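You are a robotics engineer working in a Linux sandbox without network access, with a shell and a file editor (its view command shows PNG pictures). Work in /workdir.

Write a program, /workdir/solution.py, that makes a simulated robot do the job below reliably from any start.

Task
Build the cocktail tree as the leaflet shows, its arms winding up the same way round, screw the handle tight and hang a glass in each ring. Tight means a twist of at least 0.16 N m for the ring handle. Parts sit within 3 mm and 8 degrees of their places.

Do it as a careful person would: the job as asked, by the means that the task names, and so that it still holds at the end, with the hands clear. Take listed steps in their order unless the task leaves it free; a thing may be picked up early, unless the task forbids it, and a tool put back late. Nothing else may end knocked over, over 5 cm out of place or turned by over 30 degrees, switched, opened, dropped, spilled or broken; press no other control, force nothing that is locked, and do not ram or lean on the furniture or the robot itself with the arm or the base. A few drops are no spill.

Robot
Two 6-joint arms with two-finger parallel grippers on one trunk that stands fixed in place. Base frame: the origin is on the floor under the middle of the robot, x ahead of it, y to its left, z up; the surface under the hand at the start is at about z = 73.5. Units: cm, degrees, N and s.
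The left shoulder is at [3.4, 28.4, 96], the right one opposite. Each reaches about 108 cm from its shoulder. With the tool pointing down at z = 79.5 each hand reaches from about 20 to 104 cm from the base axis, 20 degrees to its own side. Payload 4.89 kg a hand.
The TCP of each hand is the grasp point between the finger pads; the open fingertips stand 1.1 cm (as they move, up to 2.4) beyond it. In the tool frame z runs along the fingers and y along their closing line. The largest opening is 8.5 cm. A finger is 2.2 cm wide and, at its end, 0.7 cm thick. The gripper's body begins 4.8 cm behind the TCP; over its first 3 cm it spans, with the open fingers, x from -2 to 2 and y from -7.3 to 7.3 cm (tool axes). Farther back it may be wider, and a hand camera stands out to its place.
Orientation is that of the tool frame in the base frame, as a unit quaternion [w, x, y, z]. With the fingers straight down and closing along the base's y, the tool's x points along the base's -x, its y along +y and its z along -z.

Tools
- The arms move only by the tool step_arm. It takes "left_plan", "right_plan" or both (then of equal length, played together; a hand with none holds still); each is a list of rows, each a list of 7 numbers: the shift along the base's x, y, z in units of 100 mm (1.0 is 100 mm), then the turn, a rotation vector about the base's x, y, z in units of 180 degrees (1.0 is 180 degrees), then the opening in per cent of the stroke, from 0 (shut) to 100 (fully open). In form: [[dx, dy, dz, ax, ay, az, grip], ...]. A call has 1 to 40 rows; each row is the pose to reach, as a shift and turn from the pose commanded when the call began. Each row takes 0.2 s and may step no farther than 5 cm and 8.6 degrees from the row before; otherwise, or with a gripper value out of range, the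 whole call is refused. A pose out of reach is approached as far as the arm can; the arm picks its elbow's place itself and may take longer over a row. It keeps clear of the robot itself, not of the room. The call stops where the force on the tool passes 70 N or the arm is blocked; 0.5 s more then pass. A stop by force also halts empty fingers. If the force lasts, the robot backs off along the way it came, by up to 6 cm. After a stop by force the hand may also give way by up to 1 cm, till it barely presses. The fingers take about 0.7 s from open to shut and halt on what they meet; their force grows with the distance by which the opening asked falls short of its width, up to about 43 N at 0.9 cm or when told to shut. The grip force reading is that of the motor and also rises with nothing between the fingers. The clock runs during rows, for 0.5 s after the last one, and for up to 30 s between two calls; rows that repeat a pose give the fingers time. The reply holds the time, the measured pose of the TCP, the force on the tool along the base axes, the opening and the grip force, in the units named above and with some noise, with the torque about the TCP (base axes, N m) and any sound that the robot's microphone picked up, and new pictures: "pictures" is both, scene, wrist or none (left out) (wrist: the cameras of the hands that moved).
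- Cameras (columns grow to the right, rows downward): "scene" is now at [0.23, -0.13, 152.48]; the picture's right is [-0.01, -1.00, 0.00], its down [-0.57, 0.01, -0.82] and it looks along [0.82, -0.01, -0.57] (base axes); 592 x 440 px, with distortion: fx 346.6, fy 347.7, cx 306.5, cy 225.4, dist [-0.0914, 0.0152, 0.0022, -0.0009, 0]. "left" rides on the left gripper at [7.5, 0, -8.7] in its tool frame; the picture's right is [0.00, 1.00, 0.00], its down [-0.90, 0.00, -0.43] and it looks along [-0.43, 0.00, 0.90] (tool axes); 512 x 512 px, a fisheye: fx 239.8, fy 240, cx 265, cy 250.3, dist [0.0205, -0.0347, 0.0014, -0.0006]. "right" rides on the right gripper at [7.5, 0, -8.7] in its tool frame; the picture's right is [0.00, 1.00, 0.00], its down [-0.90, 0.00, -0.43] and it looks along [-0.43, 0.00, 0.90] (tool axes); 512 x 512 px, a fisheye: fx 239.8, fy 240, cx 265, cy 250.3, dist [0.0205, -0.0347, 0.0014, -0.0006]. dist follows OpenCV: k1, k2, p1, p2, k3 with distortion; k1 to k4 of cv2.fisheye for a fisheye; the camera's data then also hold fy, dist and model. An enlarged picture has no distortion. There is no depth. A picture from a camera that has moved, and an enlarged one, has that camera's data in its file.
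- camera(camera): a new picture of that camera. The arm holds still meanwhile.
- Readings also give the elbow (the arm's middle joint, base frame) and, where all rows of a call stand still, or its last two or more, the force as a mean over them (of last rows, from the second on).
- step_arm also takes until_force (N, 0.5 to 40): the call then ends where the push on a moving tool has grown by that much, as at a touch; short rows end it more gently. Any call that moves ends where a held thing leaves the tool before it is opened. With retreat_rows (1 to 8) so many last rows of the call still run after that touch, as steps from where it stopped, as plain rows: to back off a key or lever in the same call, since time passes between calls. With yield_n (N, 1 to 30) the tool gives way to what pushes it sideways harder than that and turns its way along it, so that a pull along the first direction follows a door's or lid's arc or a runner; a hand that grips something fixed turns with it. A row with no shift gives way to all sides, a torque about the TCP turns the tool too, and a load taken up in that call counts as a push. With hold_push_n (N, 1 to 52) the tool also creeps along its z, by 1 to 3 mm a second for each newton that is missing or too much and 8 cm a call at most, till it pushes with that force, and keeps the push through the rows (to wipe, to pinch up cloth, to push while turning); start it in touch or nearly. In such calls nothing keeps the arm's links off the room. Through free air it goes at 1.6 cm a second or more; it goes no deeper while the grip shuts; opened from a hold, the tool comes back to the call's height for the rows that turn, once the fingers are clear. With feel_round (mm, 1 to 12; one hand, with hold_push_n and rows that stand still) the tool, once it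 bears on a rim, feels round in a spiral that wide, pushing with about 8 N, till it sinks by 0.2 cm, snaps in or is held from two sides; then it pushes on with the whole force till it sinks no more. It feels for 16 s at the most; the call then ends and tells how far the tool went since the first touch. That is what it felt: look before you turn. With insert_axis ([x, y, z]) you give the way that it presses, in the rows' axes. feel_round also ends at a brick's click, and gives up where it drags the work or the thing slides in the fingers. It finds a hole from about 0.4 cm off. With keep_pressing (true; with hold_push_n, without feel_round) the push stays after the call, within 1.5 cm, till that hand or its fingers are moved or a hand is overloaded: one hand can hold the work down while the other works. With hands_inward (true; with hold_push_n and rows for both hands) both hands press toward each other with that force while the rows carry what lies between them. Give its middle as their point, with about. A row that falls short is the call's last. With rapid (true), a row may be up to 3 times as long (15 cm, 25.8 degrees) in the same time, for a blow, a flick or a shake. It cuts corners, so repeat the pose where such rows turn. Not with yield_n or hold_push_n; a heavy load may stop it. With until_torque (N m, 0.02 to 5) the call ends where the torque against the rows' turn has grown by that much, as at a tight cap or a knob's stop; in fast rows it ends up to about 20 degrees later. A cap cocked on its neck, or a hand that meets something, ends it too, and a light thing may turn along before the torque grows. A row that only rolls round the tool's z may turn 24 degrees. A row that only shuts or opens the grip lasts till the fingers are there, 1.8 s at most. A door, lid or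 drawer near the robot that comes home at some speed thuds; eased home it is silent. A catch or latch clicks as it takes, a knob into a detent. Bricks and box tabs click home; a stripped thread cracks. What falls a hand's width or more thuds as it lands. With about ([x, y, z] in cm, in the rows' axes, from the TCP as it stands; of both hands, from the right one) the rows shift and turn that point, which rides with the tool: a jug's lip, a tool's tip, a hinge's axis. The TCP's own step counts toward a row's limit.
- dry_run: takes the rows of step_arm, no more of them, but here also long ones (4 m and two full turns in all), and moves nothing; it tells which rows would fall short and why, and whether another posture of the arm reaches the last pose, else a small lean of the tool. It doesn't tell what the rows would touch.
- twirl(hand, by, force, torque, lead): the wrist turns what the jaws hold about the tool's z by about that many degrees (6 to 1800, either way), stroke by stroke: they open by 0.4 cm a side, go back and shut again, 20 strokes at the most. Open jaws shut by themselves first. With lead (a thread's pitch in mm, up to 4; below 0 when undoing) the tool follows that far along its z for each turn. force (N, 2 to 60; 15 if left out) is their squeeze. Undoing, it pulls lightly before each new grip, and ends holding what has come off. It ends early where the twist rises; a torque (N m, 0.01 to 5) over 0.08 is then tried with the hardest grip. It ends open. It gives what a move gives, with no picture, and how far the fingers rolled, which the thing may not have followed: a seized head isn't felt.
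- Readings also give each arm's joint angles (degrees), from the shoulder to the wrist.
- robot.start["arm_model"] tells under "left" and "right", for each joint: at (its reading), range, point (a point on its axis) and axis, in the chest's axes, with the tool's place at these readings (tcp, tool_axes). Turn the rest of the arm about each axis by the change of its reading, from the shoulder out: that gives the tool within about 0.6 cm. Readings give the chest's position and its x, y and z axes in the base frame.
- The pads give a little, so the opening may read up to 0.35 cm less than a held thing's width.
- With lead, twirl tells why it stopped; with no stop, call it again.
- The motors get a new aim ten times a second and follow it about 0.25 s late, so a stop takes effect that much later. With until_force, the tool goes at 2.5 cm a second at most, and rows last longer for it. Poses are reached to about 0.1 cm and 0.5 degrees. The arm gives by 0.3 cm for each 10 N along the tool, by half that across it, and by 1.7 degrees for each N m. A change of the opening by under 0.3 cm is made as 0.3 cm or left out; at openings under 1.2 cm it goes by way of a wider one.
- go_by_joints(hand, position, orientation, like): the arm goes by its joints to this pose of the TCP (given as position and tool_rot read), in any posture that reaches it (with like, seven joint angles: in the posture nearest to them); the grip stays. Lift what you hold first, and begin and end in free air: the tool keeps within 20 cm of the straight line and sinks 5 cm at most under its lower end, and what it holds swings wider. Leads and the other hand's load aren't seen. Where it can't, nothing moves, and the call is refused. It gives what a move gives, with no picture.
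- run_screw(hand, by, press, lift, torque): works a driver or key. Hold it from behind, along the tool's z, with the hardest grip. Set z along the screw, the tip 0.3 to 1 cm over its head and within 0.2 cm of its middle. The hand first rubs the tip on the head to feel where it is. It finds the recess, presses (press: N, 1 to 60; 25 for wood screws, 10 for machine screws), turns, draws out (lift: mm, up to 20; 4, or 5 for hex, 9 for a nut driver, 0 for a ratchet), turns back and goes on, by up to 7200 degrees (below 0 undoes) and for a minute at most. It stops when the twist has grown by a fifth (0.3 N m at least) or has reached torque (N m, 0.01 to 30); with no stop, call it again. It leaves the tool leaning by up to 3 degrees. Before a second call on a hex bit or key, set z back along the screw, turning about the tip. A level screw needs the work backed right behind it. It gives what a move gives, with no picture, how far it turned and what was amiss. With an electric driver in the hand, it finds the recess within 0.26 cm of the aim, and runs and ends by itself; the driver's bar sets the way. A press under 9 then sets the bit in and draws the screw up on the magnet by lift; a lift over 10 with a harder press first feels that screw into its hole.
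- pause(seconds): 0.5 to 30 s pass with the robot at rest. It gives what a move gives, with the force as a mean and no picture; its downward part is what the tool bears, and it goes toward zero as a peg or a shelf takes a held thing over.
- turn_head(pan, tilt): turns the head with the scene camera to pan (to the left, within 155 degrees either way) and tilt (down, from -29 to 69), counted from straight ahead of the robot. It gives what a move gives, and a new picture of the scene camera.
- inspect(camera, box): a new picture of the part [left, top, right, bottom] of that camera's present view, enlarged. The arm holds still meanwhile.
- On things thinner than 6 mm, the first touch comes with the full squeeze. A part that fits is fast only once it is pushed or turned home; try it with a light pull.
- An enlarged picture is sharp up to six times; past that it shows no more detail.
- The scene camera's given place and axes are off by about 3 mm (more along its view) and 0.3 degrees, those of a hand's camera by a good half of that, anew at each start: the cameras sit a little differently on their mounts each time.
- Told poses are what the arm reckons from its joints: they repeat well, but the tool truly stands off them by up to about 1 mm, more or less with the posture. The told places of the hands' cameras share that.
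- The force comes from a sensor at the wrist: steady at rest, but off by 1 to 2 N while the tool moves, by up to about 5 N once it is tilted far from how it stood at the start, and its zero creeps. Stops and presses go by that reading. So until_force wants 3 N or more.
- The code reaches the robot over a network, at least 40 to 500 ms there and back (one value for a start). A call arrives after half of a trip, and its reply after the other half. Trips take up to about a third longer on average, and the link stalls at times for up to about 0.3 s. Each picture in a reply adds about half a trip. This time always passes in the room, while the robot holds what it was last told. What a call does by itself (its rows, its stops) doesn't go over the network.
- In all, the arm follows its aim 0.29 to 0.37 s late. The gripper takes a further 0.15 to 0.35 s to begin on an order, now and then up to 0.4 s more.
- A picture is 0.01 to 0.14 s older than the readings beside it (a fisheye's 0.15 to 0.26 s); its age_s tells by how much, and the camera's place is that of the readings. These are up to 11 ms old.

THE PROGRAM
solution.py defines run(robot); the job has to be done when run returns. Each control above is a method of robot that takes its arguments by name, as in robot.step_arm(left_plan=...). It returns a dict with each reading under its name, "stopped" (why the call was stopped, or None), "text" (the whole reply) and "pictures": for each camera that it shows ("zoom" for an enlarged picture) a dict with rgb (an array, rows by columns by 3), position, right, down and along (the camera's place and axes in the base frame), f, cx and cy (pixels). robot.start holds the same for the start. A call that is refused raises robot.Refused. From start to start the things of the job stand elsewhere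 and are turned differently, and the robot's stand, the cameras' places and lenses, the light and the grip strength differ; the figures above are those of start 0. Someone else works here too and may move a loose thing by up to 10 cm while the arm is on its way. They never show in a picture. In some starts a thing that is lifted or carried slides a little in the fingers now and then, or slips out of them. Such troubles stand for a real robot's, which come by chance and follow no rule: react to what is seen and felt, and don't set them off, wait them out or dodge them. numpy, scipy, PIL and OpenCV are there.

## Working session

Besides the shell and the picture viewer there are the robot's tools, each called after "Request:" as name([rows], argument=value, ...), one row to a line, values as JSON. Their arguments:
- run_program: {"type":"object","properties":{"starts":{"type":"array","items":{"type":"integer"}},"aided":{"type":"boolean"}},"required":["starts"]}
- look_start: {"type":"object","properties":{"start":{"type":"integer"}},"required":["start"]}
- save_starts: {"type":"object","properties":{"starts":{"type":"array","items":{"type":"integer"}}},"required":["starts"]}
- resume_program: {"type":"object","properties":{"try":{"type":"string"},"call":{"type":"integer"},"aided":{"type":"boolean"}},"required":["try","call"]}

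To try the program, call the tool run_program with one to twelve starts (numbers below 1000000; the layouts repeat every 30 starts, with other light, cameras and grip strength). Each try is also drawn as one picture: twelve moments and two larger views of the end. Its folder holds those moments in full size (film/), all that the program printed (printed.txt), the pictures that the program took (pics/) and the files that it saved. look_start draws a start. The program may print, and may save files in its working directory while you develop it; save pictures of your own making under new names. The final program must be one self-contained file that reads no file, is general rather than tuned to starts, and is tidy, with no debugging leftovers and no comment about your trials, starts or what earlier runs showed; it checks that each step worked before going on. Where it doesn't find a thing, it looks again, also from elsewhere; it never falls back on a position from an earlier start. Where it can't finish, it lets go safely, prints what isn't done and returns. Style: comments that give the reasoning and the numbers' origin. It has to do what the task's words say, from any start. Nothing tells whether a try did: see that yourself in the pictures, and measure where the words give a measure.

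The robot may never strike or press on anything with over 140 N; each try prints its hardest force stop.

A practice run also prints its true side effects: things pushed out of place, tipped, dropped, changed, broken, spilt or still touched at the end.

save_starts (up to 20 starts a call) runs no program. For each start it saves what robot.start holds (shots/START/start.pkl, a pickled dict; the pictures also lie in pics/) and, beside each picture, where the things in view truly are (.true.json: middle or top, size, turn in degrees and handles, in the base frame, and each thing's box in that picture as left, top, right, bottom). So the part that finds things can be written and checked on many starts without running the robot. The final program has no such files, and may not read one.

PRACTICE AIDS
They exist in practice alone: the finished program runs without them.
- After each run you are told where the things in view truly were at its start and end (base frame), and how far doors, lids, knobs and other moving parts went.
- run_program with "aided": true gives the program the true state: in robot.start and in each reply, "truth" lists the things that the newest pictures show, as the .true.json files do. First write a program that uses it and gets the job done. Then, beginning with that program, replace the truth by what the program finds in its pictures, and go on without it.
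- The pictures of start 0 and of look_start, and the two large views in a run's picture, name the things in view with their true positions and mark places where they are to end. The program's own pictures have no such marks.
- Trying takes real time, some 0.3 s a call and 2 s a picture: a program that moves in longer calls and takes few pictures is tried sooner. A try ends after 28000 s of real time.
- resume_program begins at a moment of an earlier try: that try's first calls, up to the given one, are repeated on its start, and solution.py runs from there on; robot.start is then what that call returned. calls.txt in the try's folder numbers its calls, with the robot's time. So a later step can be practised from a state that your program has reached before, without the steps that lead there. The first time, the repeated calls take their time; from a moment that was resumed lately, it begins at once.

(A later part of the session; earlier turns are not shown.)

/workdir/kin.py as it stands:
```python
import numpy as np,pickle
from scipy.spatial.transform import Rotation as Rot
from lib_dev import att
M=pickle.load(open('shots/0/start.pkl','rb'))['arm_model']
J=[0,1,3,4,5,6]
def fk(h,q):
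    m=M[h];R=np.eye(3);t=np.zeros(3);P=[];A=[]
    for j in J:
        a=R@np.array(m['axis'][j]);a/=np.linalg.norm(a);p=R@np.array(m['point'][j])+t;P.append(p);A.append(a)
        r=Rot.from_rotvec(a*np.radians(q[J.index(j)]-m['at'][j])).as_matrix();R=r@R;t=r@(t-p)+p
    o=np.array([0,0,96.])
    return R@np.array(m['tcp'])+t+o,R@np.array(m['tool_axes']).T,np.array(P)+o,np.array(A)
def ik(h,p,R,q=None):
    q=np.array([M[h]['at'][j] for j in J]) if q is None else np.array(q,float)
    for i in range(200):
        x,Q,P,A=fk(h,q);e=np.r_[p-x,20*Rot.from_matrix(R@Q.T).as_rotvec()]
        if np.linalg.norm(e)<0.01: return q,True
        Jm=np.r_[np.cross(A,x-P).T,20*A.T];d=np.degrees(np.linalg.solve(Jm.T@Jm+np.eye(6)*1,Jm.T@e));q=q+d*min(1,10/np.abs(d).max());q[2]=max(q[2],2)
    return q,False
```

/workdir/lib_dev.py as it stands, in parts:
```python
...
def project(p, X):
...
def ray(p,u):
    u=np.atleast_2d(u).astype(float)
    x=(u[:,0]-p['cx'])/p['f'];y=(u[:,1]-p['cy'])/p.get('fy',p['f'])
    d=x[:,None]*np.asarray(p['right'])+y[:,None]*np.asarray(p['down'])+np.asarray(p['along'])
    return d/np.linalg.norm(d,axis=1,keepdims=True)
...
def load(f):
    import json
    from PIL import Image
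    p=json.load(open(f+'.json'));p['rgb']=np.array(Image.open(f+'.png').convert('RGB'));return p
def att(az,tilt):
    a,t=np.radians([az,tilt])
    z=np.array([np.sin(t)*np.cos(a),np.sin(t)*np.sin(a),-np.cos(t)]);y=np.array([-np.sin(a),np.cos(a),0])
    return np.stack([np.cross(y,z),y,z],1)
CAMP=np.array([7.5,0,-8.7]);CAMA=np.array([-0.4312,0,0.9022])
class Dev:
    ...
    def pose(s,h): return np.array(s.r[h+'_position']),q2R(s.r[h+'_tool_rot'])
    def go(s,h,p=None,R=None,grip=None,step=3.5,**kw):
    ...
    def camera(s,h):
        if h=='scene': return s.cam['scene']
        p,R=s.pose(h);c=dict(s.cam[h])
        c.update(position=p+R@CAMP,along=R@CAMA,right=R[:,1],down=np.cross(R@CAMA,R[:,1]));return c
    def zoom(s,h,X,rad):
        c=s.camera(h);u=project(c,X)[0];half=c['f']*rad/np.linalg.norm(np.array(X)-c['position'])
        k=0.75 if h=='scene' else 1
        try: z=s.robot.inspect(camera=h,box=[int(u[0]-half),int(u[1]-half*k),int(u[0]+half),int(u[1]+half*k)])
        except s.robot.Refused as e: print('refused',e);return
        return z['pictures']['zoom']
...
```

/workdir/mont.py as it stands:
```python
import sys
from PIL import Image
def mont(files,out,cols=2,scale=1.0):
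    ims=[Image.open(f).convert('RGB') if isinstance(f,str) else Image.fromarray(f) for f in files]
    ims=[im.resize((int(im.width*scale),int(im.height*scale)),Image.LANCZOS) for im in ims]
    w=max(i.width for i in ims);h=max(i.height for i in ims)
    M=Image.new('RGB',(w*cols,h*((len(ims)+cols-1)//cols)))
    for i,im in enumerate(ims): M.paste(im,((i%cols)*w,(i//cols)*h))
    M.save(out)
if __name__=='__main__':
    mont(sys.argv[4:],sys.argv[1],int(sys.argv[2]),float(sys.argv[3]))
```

```bash
cd /workdir; P=runs/006_start0/pics; ls $P/*.png | xargs -n1 basename | tr '\n' ' '; F=($(ls $P/*zoom.png)); python3 mont.py tmp/a.png 4 0.9 ${F[@]:0:12};  python3 mont.py tmp/b.png 4 0.9 ${F[@]:12:12}; python3 mont.py tmp/c.png 2 1.0 $(ls $P/*right.png | tail -1) ${F[@]:24:2}; cat ${F[0]%png}json;echo; cat ${F[1]%png}json
```

```text
000_left.png 000_right.png 000_scene.png 002_scene.png 003_scene.png 007_zoom.png 008_zoom.png 012_zoom.png 013_zoom.png 017_zoom.png 020_zoom.png 024_zoom.png 027_zoom.png 028_zoom.png 031_zoom.png 032_zoom.png 034_zoom.png 036_zoom.png 039_zoom.png 043_zoom.png 044_zoom.png 045_zoom.png 047_zoom.png 048_zoom.png 049_zoom.png 052_zoom.png 054_zoom.png 057_zoom.png 059_zoom.png 060_right.png {"position": [67.66, 16.34, 110.82], "right": [0.3391, 0.9407, 0.003], "down": [0.4629, -0.1696, 0.87], "along": [0.819, -0.2937, -0.493], "f": 1754.5, "cx": 259.7, "cy": 262.2, "age_s": 0.18}
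{"position": [67.62, 16.38, 110.83], "right": [0.3392, 0.9407, 0.0027], "down": [0.4618, -0.169, 0.8707], "along": [0.8196, -0.2941, -0.4918], "f": 720.9, "cx": 260.0, "cy": 699.9, "age_s": 0.184}
```

View /workdir/tmp/a.png

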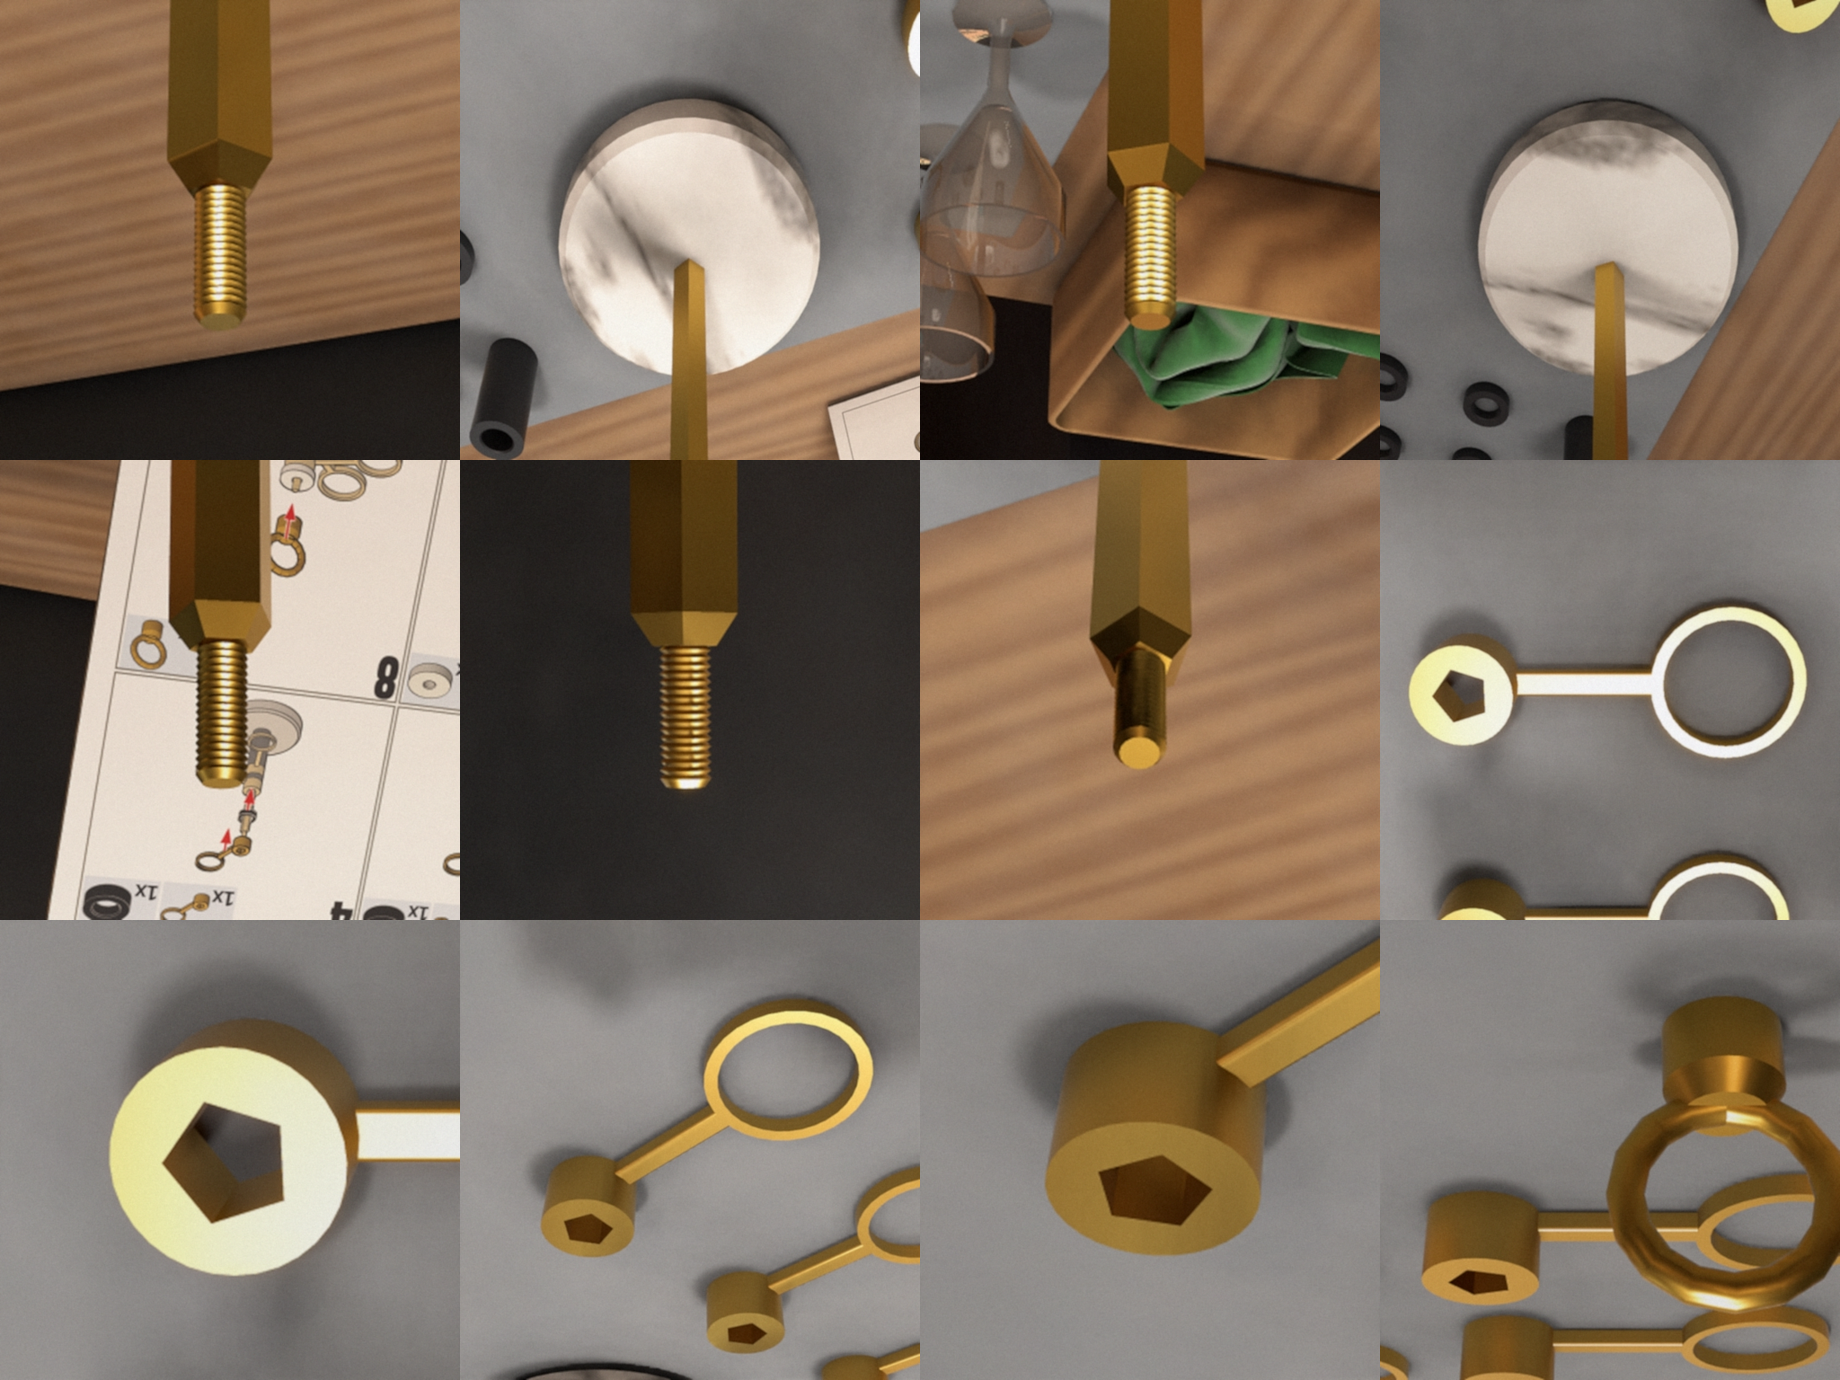

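View /workdir/tmp/b.png

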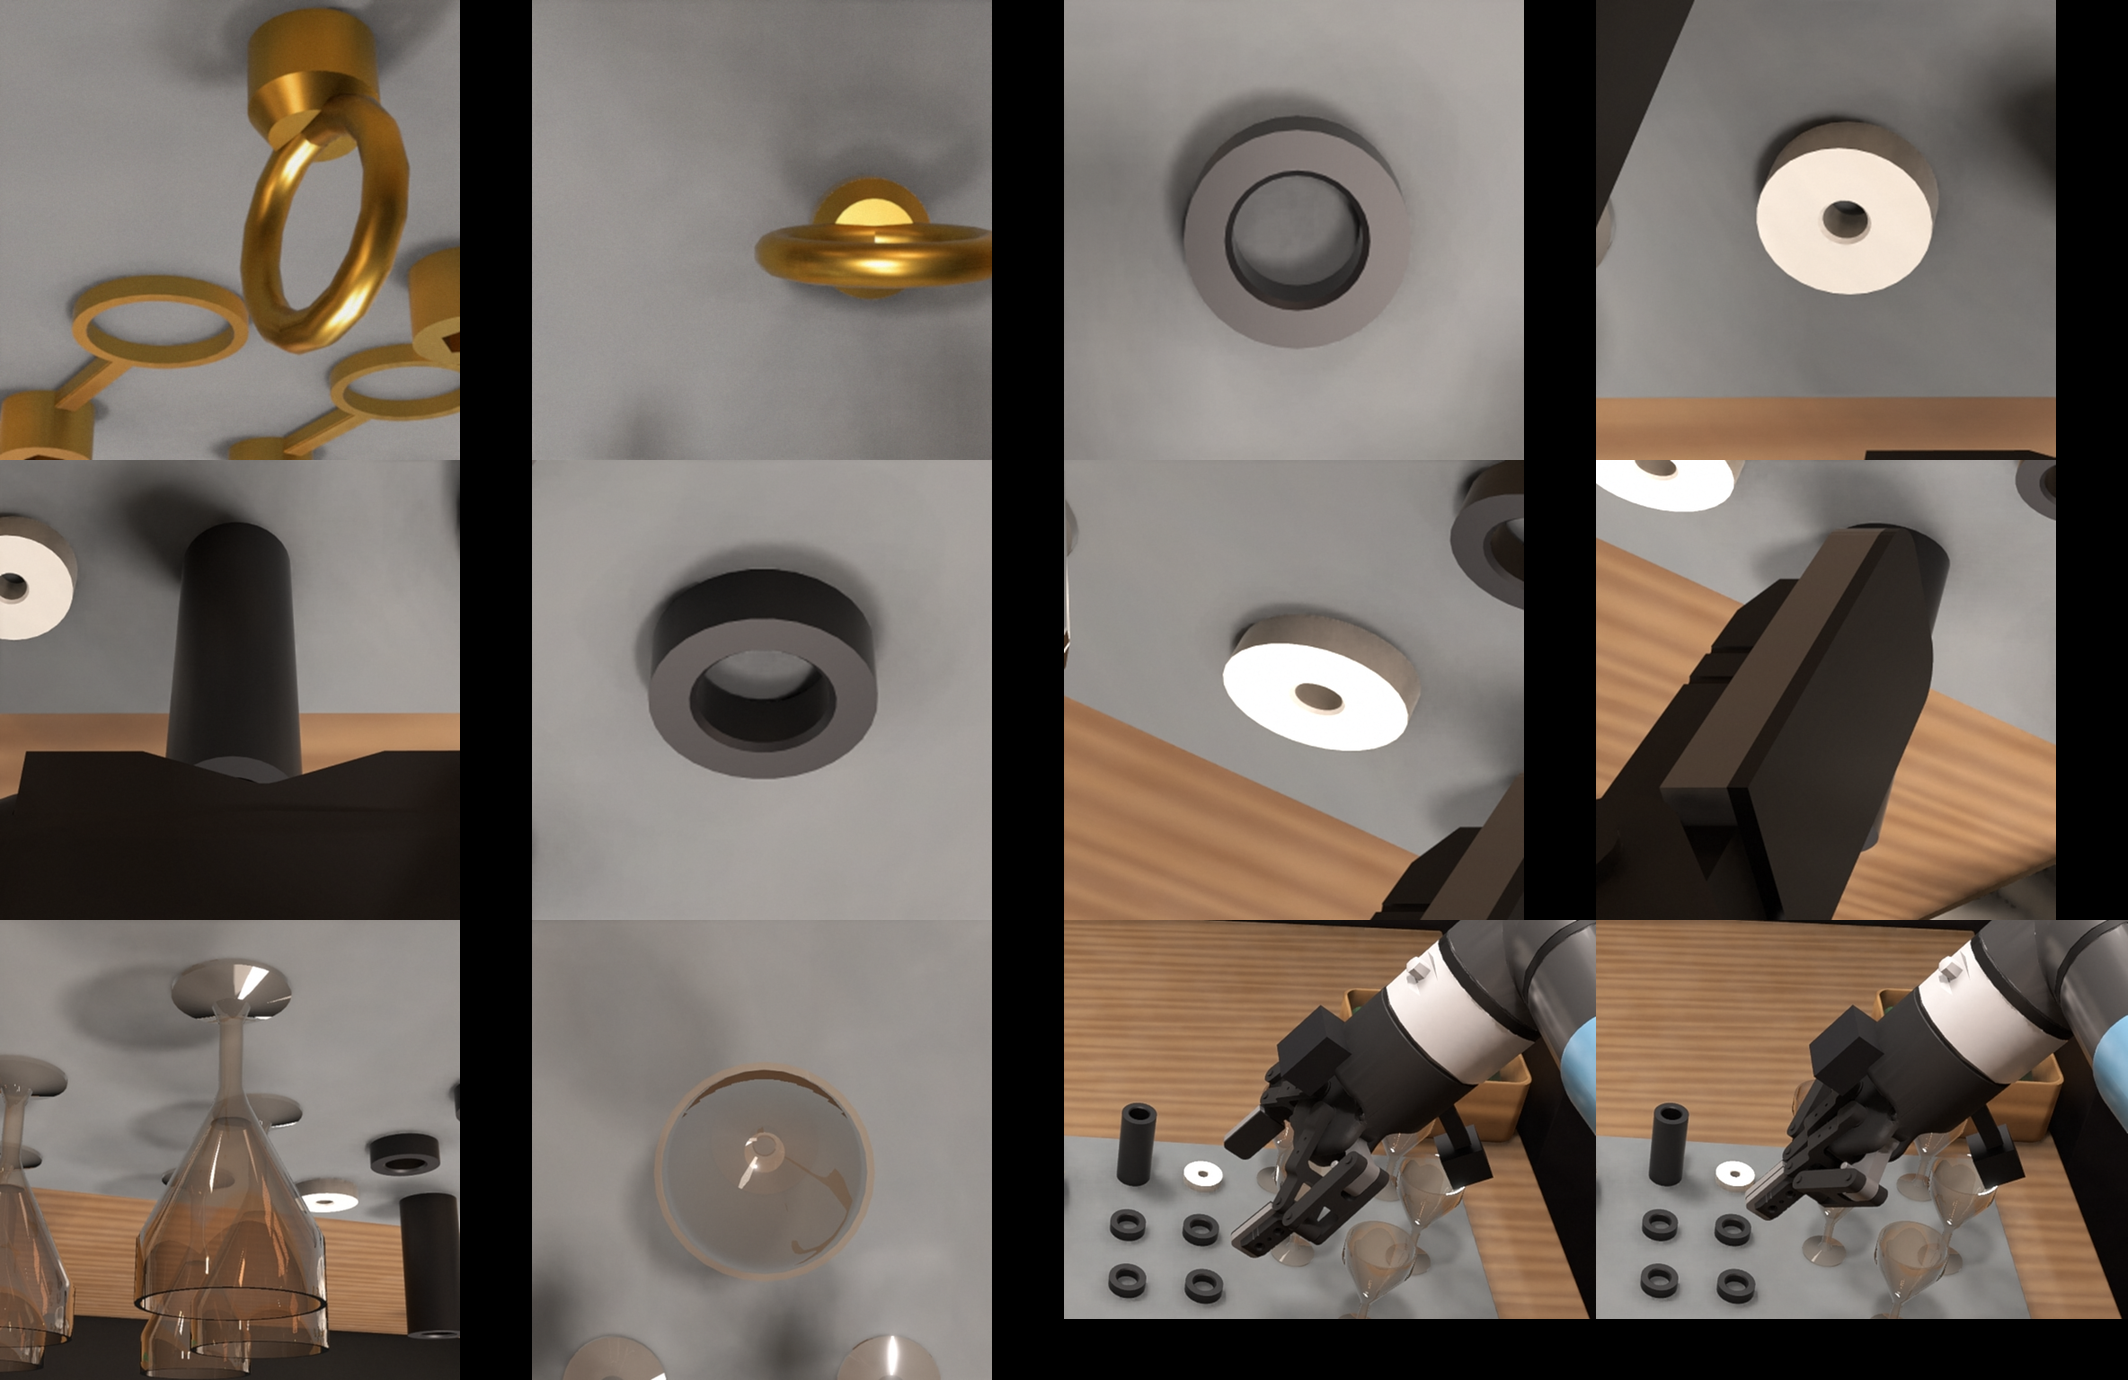

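```bash
cd /workdir; cat lib_dev.py > solution.py; cat >> solution.py <<'EOF'
def run(robot):
    D=Dev(robot)
    D.go('right',[55,-15,100],att(0,0))
    R=att(-90,64.5); D.go('left',[55,35,108]-R@CAMP,R)
    D.zoom('left',[55,-15,108],13)
    D.go('right',grip=38); robot.pause(seconds=0.5)
    D.zoom('left',[55,-15,102],7)
    D.go('right',R=att(90,0))
    D.zoom('left',[55,-15,108],13)
    D.zoom('left',[55,-15,102],7)
    for g in (0,15,60,100):
        D.go('right',grip=g); robot.pause(seconds=0.5)
        D.zoom('left',[55,-15,102],7)
    D.go('right',[50,-45,105],att(0,0))
    robot.turn_head(pan=6,tilt=38)
    D.cam['scene']=robot.camera(camera='scene')['pictures']['scene']
    D.zoom('scene',[87.3,9.2,86],20)
    D.go('left',[70,9.2,100],att(0,20),grip=0)
    D.go('left',[76,9.2,81])
    D.go('left',[76,9.2,75],until_force=5,step=0.5)
    D.go('left',D.pose('left')[0]+[0,0,0.4])
    for i in range(6):
        D.go('left',D.pose('left')[0]+[0.8,0,0],until_force=25,step=0.5)
    D.go('left',D.pose('left')[0]+[-2,0,0])
    D.go('left',[60,35,100])
    D.zoom('scene',[87.3,9.2,86],20)
EOF
```

```text
(no output)
```

Request:
run_program(starts=[0])

```text
start 0: the program ran to its end; ended at 50 s after 38 calls; force stops 0; side effects: none; picture: runs/007_start0/film.png
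truly, at the start (base frame, cm): long sleeve middle [90.3, -4.5, 78.1], turned -90.0 degrees; ring arm middle [90.8, 27.2, 75.4], turned 90.0 degrees; cordial glass middle [90.8, -18.0, 79.4], turned -90.0 degrees; short spacer middle [82.8, -4.0, 74.9], turned -90.0 degrees; ring arm middle [81.8, 27.2, 75.4], turned 90.0 degrees; cordial glass middle [90.8, -28.0, 79.4], turned -90.0 degrees; short spacer middle [75.8, -4.0, 74.9], turned -90.0 degrees; ring arm middle [72.8, 27.2, 75.4], turned 90.0 degrees; cordial glass middle [81.3, -18.5, 79.4], turned -90.0 degrees; short spacer middle [75.8, -10.5, 74.9], turned -90.0 degrees; ring arm middle [87.8, 42.2, 75.4], turned 90.0 degrees; cordial glass middle [81.3, -28.5, 79.4], turned -90.0 degrees; short spacer middle [82.8, -10.5, 74.9], turned -90.0 degrees; ring arm middle [78.8, 42.2, 75.4], turned 90.0 degrees; cordial glass middle [72.3, -23.0, 79.4], turned -90.0 degrees; top collar middle [90.3, -11.0, 74.8], turned -90.0 degrees
truly, at the end (base frame, cm): long sleeve middle [90.4, -4.5, 78.1], turned -90.0 degrees; ring arm middle [90.9, 27.2, 75.4], turned 90.0 degrees; cordial glass middle [91.0, -18.0, 79.4], turned -90.0 degrees; short spacer middle [82.9, -4.0, 74.9], turned -90.0 degrees; ring arm middle [81.9, 27.2, 75.4], turned 90.0 degrees; cordial glass middle [91.0, -28.0, 79.4], turned -90.0 degrees; short spacer middle [75.9, -4.0, 74.9], turned -90.0 degrees; ring arm middle [72.9, 27.2, 75.4], turned 90.0 degrees; cordial glass middle [81.5, -18.5, 79.4], turned -90.0 degrees; short spacer middle [75.9, -10.5, 74.9], turned -90.0 degrees; ring arm middle [87.9, 42.2, 75.4], turned 90.0 degrees; cordial glass middle [81.5, -28.5, 79.4], turned -90.0 degrees; short spacer middle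 [82.9, -10.5, 74.9], turned -90.0 degrees; ring arm middle [78.9, 42.2, 75.4], turned 90.0 degrees; cordial glass middle [72.5, -23.0, 79.4], turned -90.0 degrees; top collar middle [90.4, -11.0, 74.8], turned -90.0 degrees
right -> [ 55. -15. 100.] err [-0.03  0.   -0.06] [-0.11 -0.11 -0.11] F [0.2, -1.6, -0.1] w 8.52 
left -> [ 55.    23.92 111.02] err [0.05 0.   0.05] [-0.14 -0.01  0.29] F [-0.3, -3.1, -1.2] w 8.52 
right -> [ 54.98 -15.04  99.96] err [0.   0.   0.01] [ 0.    0.   -0.11] F [0.8, -1.2, -0.8] w 3.29 
right -> [ 54.98 -15.04  99.97] err [-0.01  0.01  0.  ] [0.   0.16 0.08] F [-0.3, -0.8, -1.0] w 3.29 
right -> [ 54.97 -15.03  99.97] err [0. 0. 0.] [-0.    0.   -0.08] F [-0.4, -1.0, -0.8] w 0.0 
right -> [ 54.97 -15.03  99.97] err [0. 0. 0.] [0. 0. 0.] F [-0.4, -0.8, -1.1] w 1.27 
right -> [ 54.97 -15.03  99.97] err [0. 0. 0.] [0. 0. 0.] F [-0.6, -0.6, -1.0] w 5.09 
right -> [ 54.97 -15.03  99.97] err [0. 0. 0.] [0. 0. 0.] F [-0.4, -1.0, -0.8] w 8.47 
right -> [ 50. -45. 105.] err [0.01 0.01 0.03] [ 0.11 -0.34  0.23] F [0.1, 0.2, -0.1] w 8.47 
left -> [ 70.    9.2 100. ] err [0.02 0.08 0.02] [-0.21 -0.04 -0.15] F [0.2, -0.7, 0.5] w 0.0 
left -> [76.   9.2 81. ] err [-0.07  0.   -0.02] [-0.11  0.34 -0.02] F [0.2, -0.6, 0.4] w 0.0 
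left -> [76.   9.2 75. ] err [0.04 0.02 2.01] [ 0.11 -0.    0.02] F [0.6, -1.6, 1.7] w 0.0 stopped in row 10 (left hand): the force on the tool changed by as much as was asked; the commanded pose now lies on the row's line, as far along as the tool got
left -> [76.04  9.22 77.41] err [-0.13  0.   -0.  ] [-0.11  0.   -0.02] F [0.7, -0.9, 0.5] w 0.0 
left -> [76.71  9.22 77.41] err [ 0.07 -0.04  0.02] [0. 0. 0.] F [0.6, -0.9, -0.2] w 0.0 
left -> [77.58  9.18 77.43] err [-0.02 -0.04  0.  ] [0. 0. 0.] F [0.8, -1.0, 0.5] w 0.0 
left -> [78.36  9.14 77.43] err [ 0.04 -0.05 -0.01] [0.11 0.11 0.02] F [0.5, -0.9, 0.3] w 0.0 
left -> [79.2   9.09 77.42] err [-0.27 -0.07  0.02] [-0.11  0.25 -0.02] F [-7.9, -2.3, 2.0] w 0.0 
left -> [79.73  9.02 77.44] err [0.04 0.11 0.07] [0. 0. 0.] F [-8.3, -1.3, 2.7] w 0.0 
left -> [80.57  9.13 77.51] err [-0.04 -0.03 -0.04] [0. 0. 0.] F [-7.8, -1.3, 1.5] w 0.0 
left -> [78.53  9.1  77.47] err [ 0.26  0.03 -0.11] [-0.   -0.47  0.  ] F [0.2, -0.9, 0.3] w 0.0 
left -> [ 60.  35. 100.] err [-0.02  0.    0.06] [0. 0. 0.] F [0.7, -0.9, 0.1] w 0.0
```

```bash
cd /workdir; P=runs/007_start0/pics; F=($(ls $P/*zoom.png)); echo ${F[@]}; python3 - <<'EOF'
from lib_dev import *
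import glob
from mont import mont
F=sorted(glob.glob('runs/007_start0/pics/*zoom.png'))
ims=[]
for i,f in enumerate(F):
    p=load(f[:-4]);im=p['rgb'].copy()
    if i<8:
        im=np.clip(255*(im/255.)**0.6,0,255).astype(np.uint8)
        for x in range(-10,11,2):
            for z in range(-4,22,2):
                u=project(p,[54.98+x,-15.03,99.97+z])[0]
                cv2.circle(im,(int(u[0]),int(u[1])),3 if x==0 and z==0 else 1,(255,0,0) if (x%10 or z%10) else (0,255,255),-1)
        im=im[::-1,::-1].copy()
    ims.append(im)
mont([ims[i] for i in (0,1,2,3,4,7,8,9)],'tmp/a.png',4,0.85)
EOF
```

```text
runs/007_start0/pics/004_zoom.png runs/007_start0/pics/007_zoom.png runs/007_start0/pics/010_zoom.png runs/007_start0/pics/011_zoom.png runs/007_start0/pics/014_zoom.png runs/007_start0/pics/018_zoom.png runs/007_start0/pics/021_zoom.png runs/007_start0/pics/025_zoom.png runs/007_start0/pics/029_zoom.png runs/007_start0/pics/045_zoom.png
```

View /workdir/tmp/a.png

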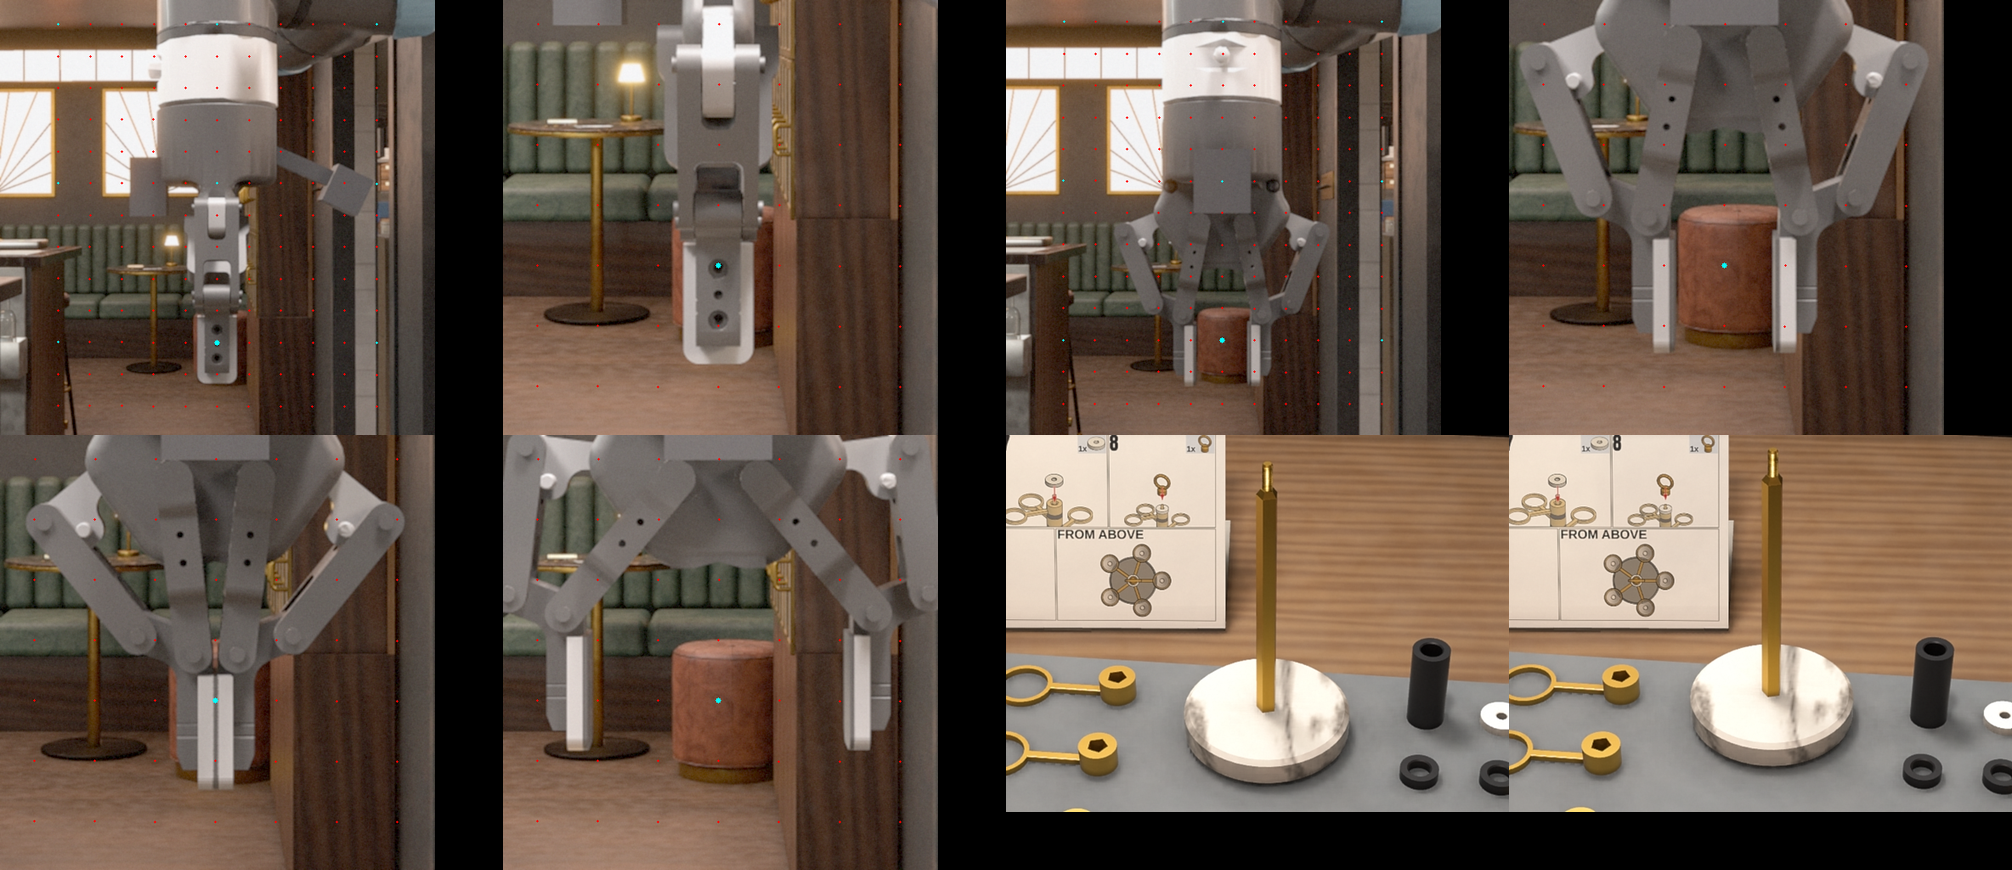

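```bash
cd /workdir
cat > measure.py <<'EOF'
from lib_dev import *
from scipy.optimize import least_squares
from scipy.ndimage import map_coordinates
def L(n):
    p=load(f'runs/006_start0/pics/{n:03d}_zoom')
    p['log']=np.log(cv2.GaussianBlur(p['rgb'].astype(np.float32),(0,0),1.0)+40);return p
def circ(c,r,z,a0=0,a1=360,n=48):
    a=np.radians(np.linspace(a0,a1,n,endpoint=False));return np.c_[c[0]+r*np.cos(a),c[1]+r*np.sin(a),np.full(n,z)],np.c_[-np.sin(a),np.cos(a),0*a]
def seg(a,b,n=10):
    a,b=np.array(a,float),np.array(b,float);t=np.linspace(.12,.88,n)[:,None];return a+(b-a)*t,np.tile((b-a)/np.linalg.norm(b-a),(n,1))
def faz(c,p): return np.degrees(np.arctan2(p['position'][1]-c[1],p['position'][0]-c[0]))
def front(c,r,z,p,w=70): a=faz(c,p);return circ(c,r,z,a-w,a+w,24)
def flank(c,r0,z0,r1,z1,p):
    e=np.array(p['position'])-[c[0],c[1],0];d=np.hypot(*e[:2]);k=(r1-r0)/(z1-z0);q=(r0+k*(e[2]-z0))/d
    if abs(q)>=1: return []
    a0=np.arctan2(e[1],e[0]);return [seg([c[0]+r0*np.cos(a),c[1]+r0*np.sin(a),z0],[c[0]+r1*np.cos(a),c[1]+r1*np.sin(a),z1]) for a in (a0+np.arccos(q),a0-np.arccos(q))]
def pent(c,R,z,yaw): 
    a=np.radians(yaw+36+72*np.arange(6));return np.c_[c[0]+R*np.cos(a),c[1]+R*np.sin(a),np.full(6,z)]
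def fit(model,x0,pics,out,rng=(14,8,4,3,2),sh=6.):
    names=list(x0);x=np.r_[[x0[k] for k in names],np.zeros(2*len(pics))]
    def pr(x,i):
        p=pics[i];C=model(dict(zip(names,x)),p);P=np.vstack([c[0] for c in C]);T=np.vstack([c[1] for c in C])
        u=project(p,P);t=project(p,P+T*.01)-u;t/=np.linalg.norm(t,axis=1,keepdims=True);return u+x[len(names)+2*i:][:2],np.c_[-t[:,1],t[:,0]]
    for r in rng:
        tg=[]
        for i,p in enumerate(pics):
            u,n=pr(x,i);s=np.arange(-r-1,r+1.01,.25);S=u[:,None]+s[None,:,None]*n[:,None]
            v=np.stack([map_coordinates(p['log'][...,k],[S[...,1],S[...,0]],order=1,mode='nearest') for k in range(3)],-1)
            g=np.linalg.norm(v[:,8:]-v[:,:-8],axis=-1)*np.exp(-.5*(s[4:-4]/r/1.2)**2);k=g.argmax(1)
            tg.append((u+s[4:-4][k][:,None]*n,n,(g.max(1)>.04)*(u>2).all(1)*(u<509).all(1)))
        def res(x): return np.r_[np.concatenate([((pr(x,i)[0]-t)*n).sum(1)*w for i,(t,n,w) in enumerate(tg)]),x[len(names):]/sh]
        o=least_squares(res,x,loss='cauchy',f_scale=max(.6,r/4),x_scale=np.r_[np.full(len(names),.02),np.ones(2*len(pics))]);x=o.x
    print({k:round(float(v),3) for k,v in zip(names,x)},np.round(x[len(names):],1),'med',np.round(np.median(abs(o.fun)),2))
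    for i,p in enumerate(pics):
        im=p['rgb'].copy()
        for u in pr(x,i)[0]: cv2.circle(im,(int(u[0]*8),int(u[1]*8)),10,(255,0,255),-1,cv2.LINE_AA,3)
        out.append(im)
    return dict(zip(names,x))
def tri(obs):
    A=np.zeros((3,3));b=np.zeros(3)
    for p,u in obs:
        d=ray(p,u)[0];M=np.eye(3)-np.outer(d,d);A+=M;b+=M@np.array(p['position'])
    return np.linalg.solve(A,b)
if __name__=='__main__':
    from mont import mont
    out=[]
    P=[L(n) for n in (7,12,17,20,24)]
    tip=tri([(P[0],(220/.9,323/.9)),(P[1],(230/.9,322/.9)),(P[2],(222/.9,322/.9)),(P[3],(226/.9,327/.9)),(P[4],(219/.9,292/.9))]);print(tip)
    def post(v,p):
        c=(v['x'],v['y']);A=pent(c,v['R'],v['zs'],v['yaw']);a=faz(c,p);C=[]
        face=[np.cos(np.radians(-90+72*(k+1)-faz((87.3,9.2),p)))>0.1 for k in range(5)]
        for k in range(5):
            if face[k]: C.append(seg(A[k],A[k+1]))
            if face[k] or face[k-1]: C.append(seg(A[k],A[k]-[0,0,2.5]))
        C+=flank(c,v['r'],v['zs']+.7,v['r'],v['zt']-.2,p)
        C.append(circ(c,v['rt'],v['zt'],a+110,a+250,12))
        return C
    v=fit(post,dict(x=tip[0],y=tip[1],zt=tip[2],zs=tip[2]-2.7,R=.85,yaw=-90,r=.39,rt=.3),P,out)
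    def base(v,p):
        c=(v['x'],v['y']);return [front(c,v['R'],v['z0'],p,50),circ(c,v['r'],v['z1']),front(c,v['R'],v['z2'],p,80)]
    fit(base,dict(x=v['x'],y=v['y'],R=7,r=6.6,z0=74.4,z1=76.8,z2=76.4),[L(8),L(13)],out,sh=1.)
    def arm(v,p):
        c=np.array([v['x'],v['y']]);a=np.radians(v['yaw']);e=np.array([np.cos(a),np.sin(a)]);n=np.array([-e[1],e[0]]);A=pent(c,v['R'],v['z']+2,v['yaw']);d=c+e*v['L']
        C=[circ(c,v['r'],v['z']+2),front(c,v['r'],v['z'],p,50),circ(d,v['ro'],v['z']+v['h']),circ(d,v['ri'],v['z']+v['h']),front(d,v['ro'],v['z'],p,50)]+[seg(A[k],A[k+1]) for k in range(5)]
        for s in (1,-1): C.append(seg([*(c+e*2+n*s*v['w']),v['z']+v['hs']],[*(c+e*5.8+n*s*v['w']),v['z']+v['hs']]))
        return C
    P=[L(n) for n in (27,28,31,32)]
    t=tri([(P[1],(228/.9,241/.9)),(P[3],(233/.9,268/.9))]);print(t)
    fit(arm,dict(x=t[0],y=t[1],z=t[2]-2,yaw=90,R=.88,r=1.6,L=8.5,ro=2.55,ri=2.1,h=.5,hs=.5,w=.35),P,out)
    mont([out[i] for i in (0,3,4,5,7,8,9,10)],'tmp/a.png',4,.85)
EOF
python3 measure.py
```

```text
[ 87.36619284   9.08859497 100.36354204]
{'x': 87.377, 'y': 9.1, 'zt': 100.352, 'zs': 97.636, 'R': 0.86, 'yaw': -89.62, 'r': 0.384, 'rt': 0.281} [-3.2  3.6  0.1 -0.8 -3.7  5.5  6.   2.2 -4.1 -1. ] med 0.24
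{'x': 87.419, 'y': 9.054, 'R': 7.023, 'r': 7.028, 'z0': 74.569, 'z1': 76.33, 'z2': 76.347} [ 0.4  0.   0.  -0.5] med 0.18
[72.83533974 22.56305091 76.0279253 ]
{'x': 73.001, 'y': 22.453, 'z': 74.061, 'yaw': 89.814, 'R': 0.894, 'r': 1.616, 'L': 8.379, 'ro': 2.395, 'ri': 2.408, 'h': 0.174, 'hs': 0.536, 'w': 0.368} [  5.   -7.    6.  -14.9   0.8  -2.5   2.   -5.7] med 0.22
```

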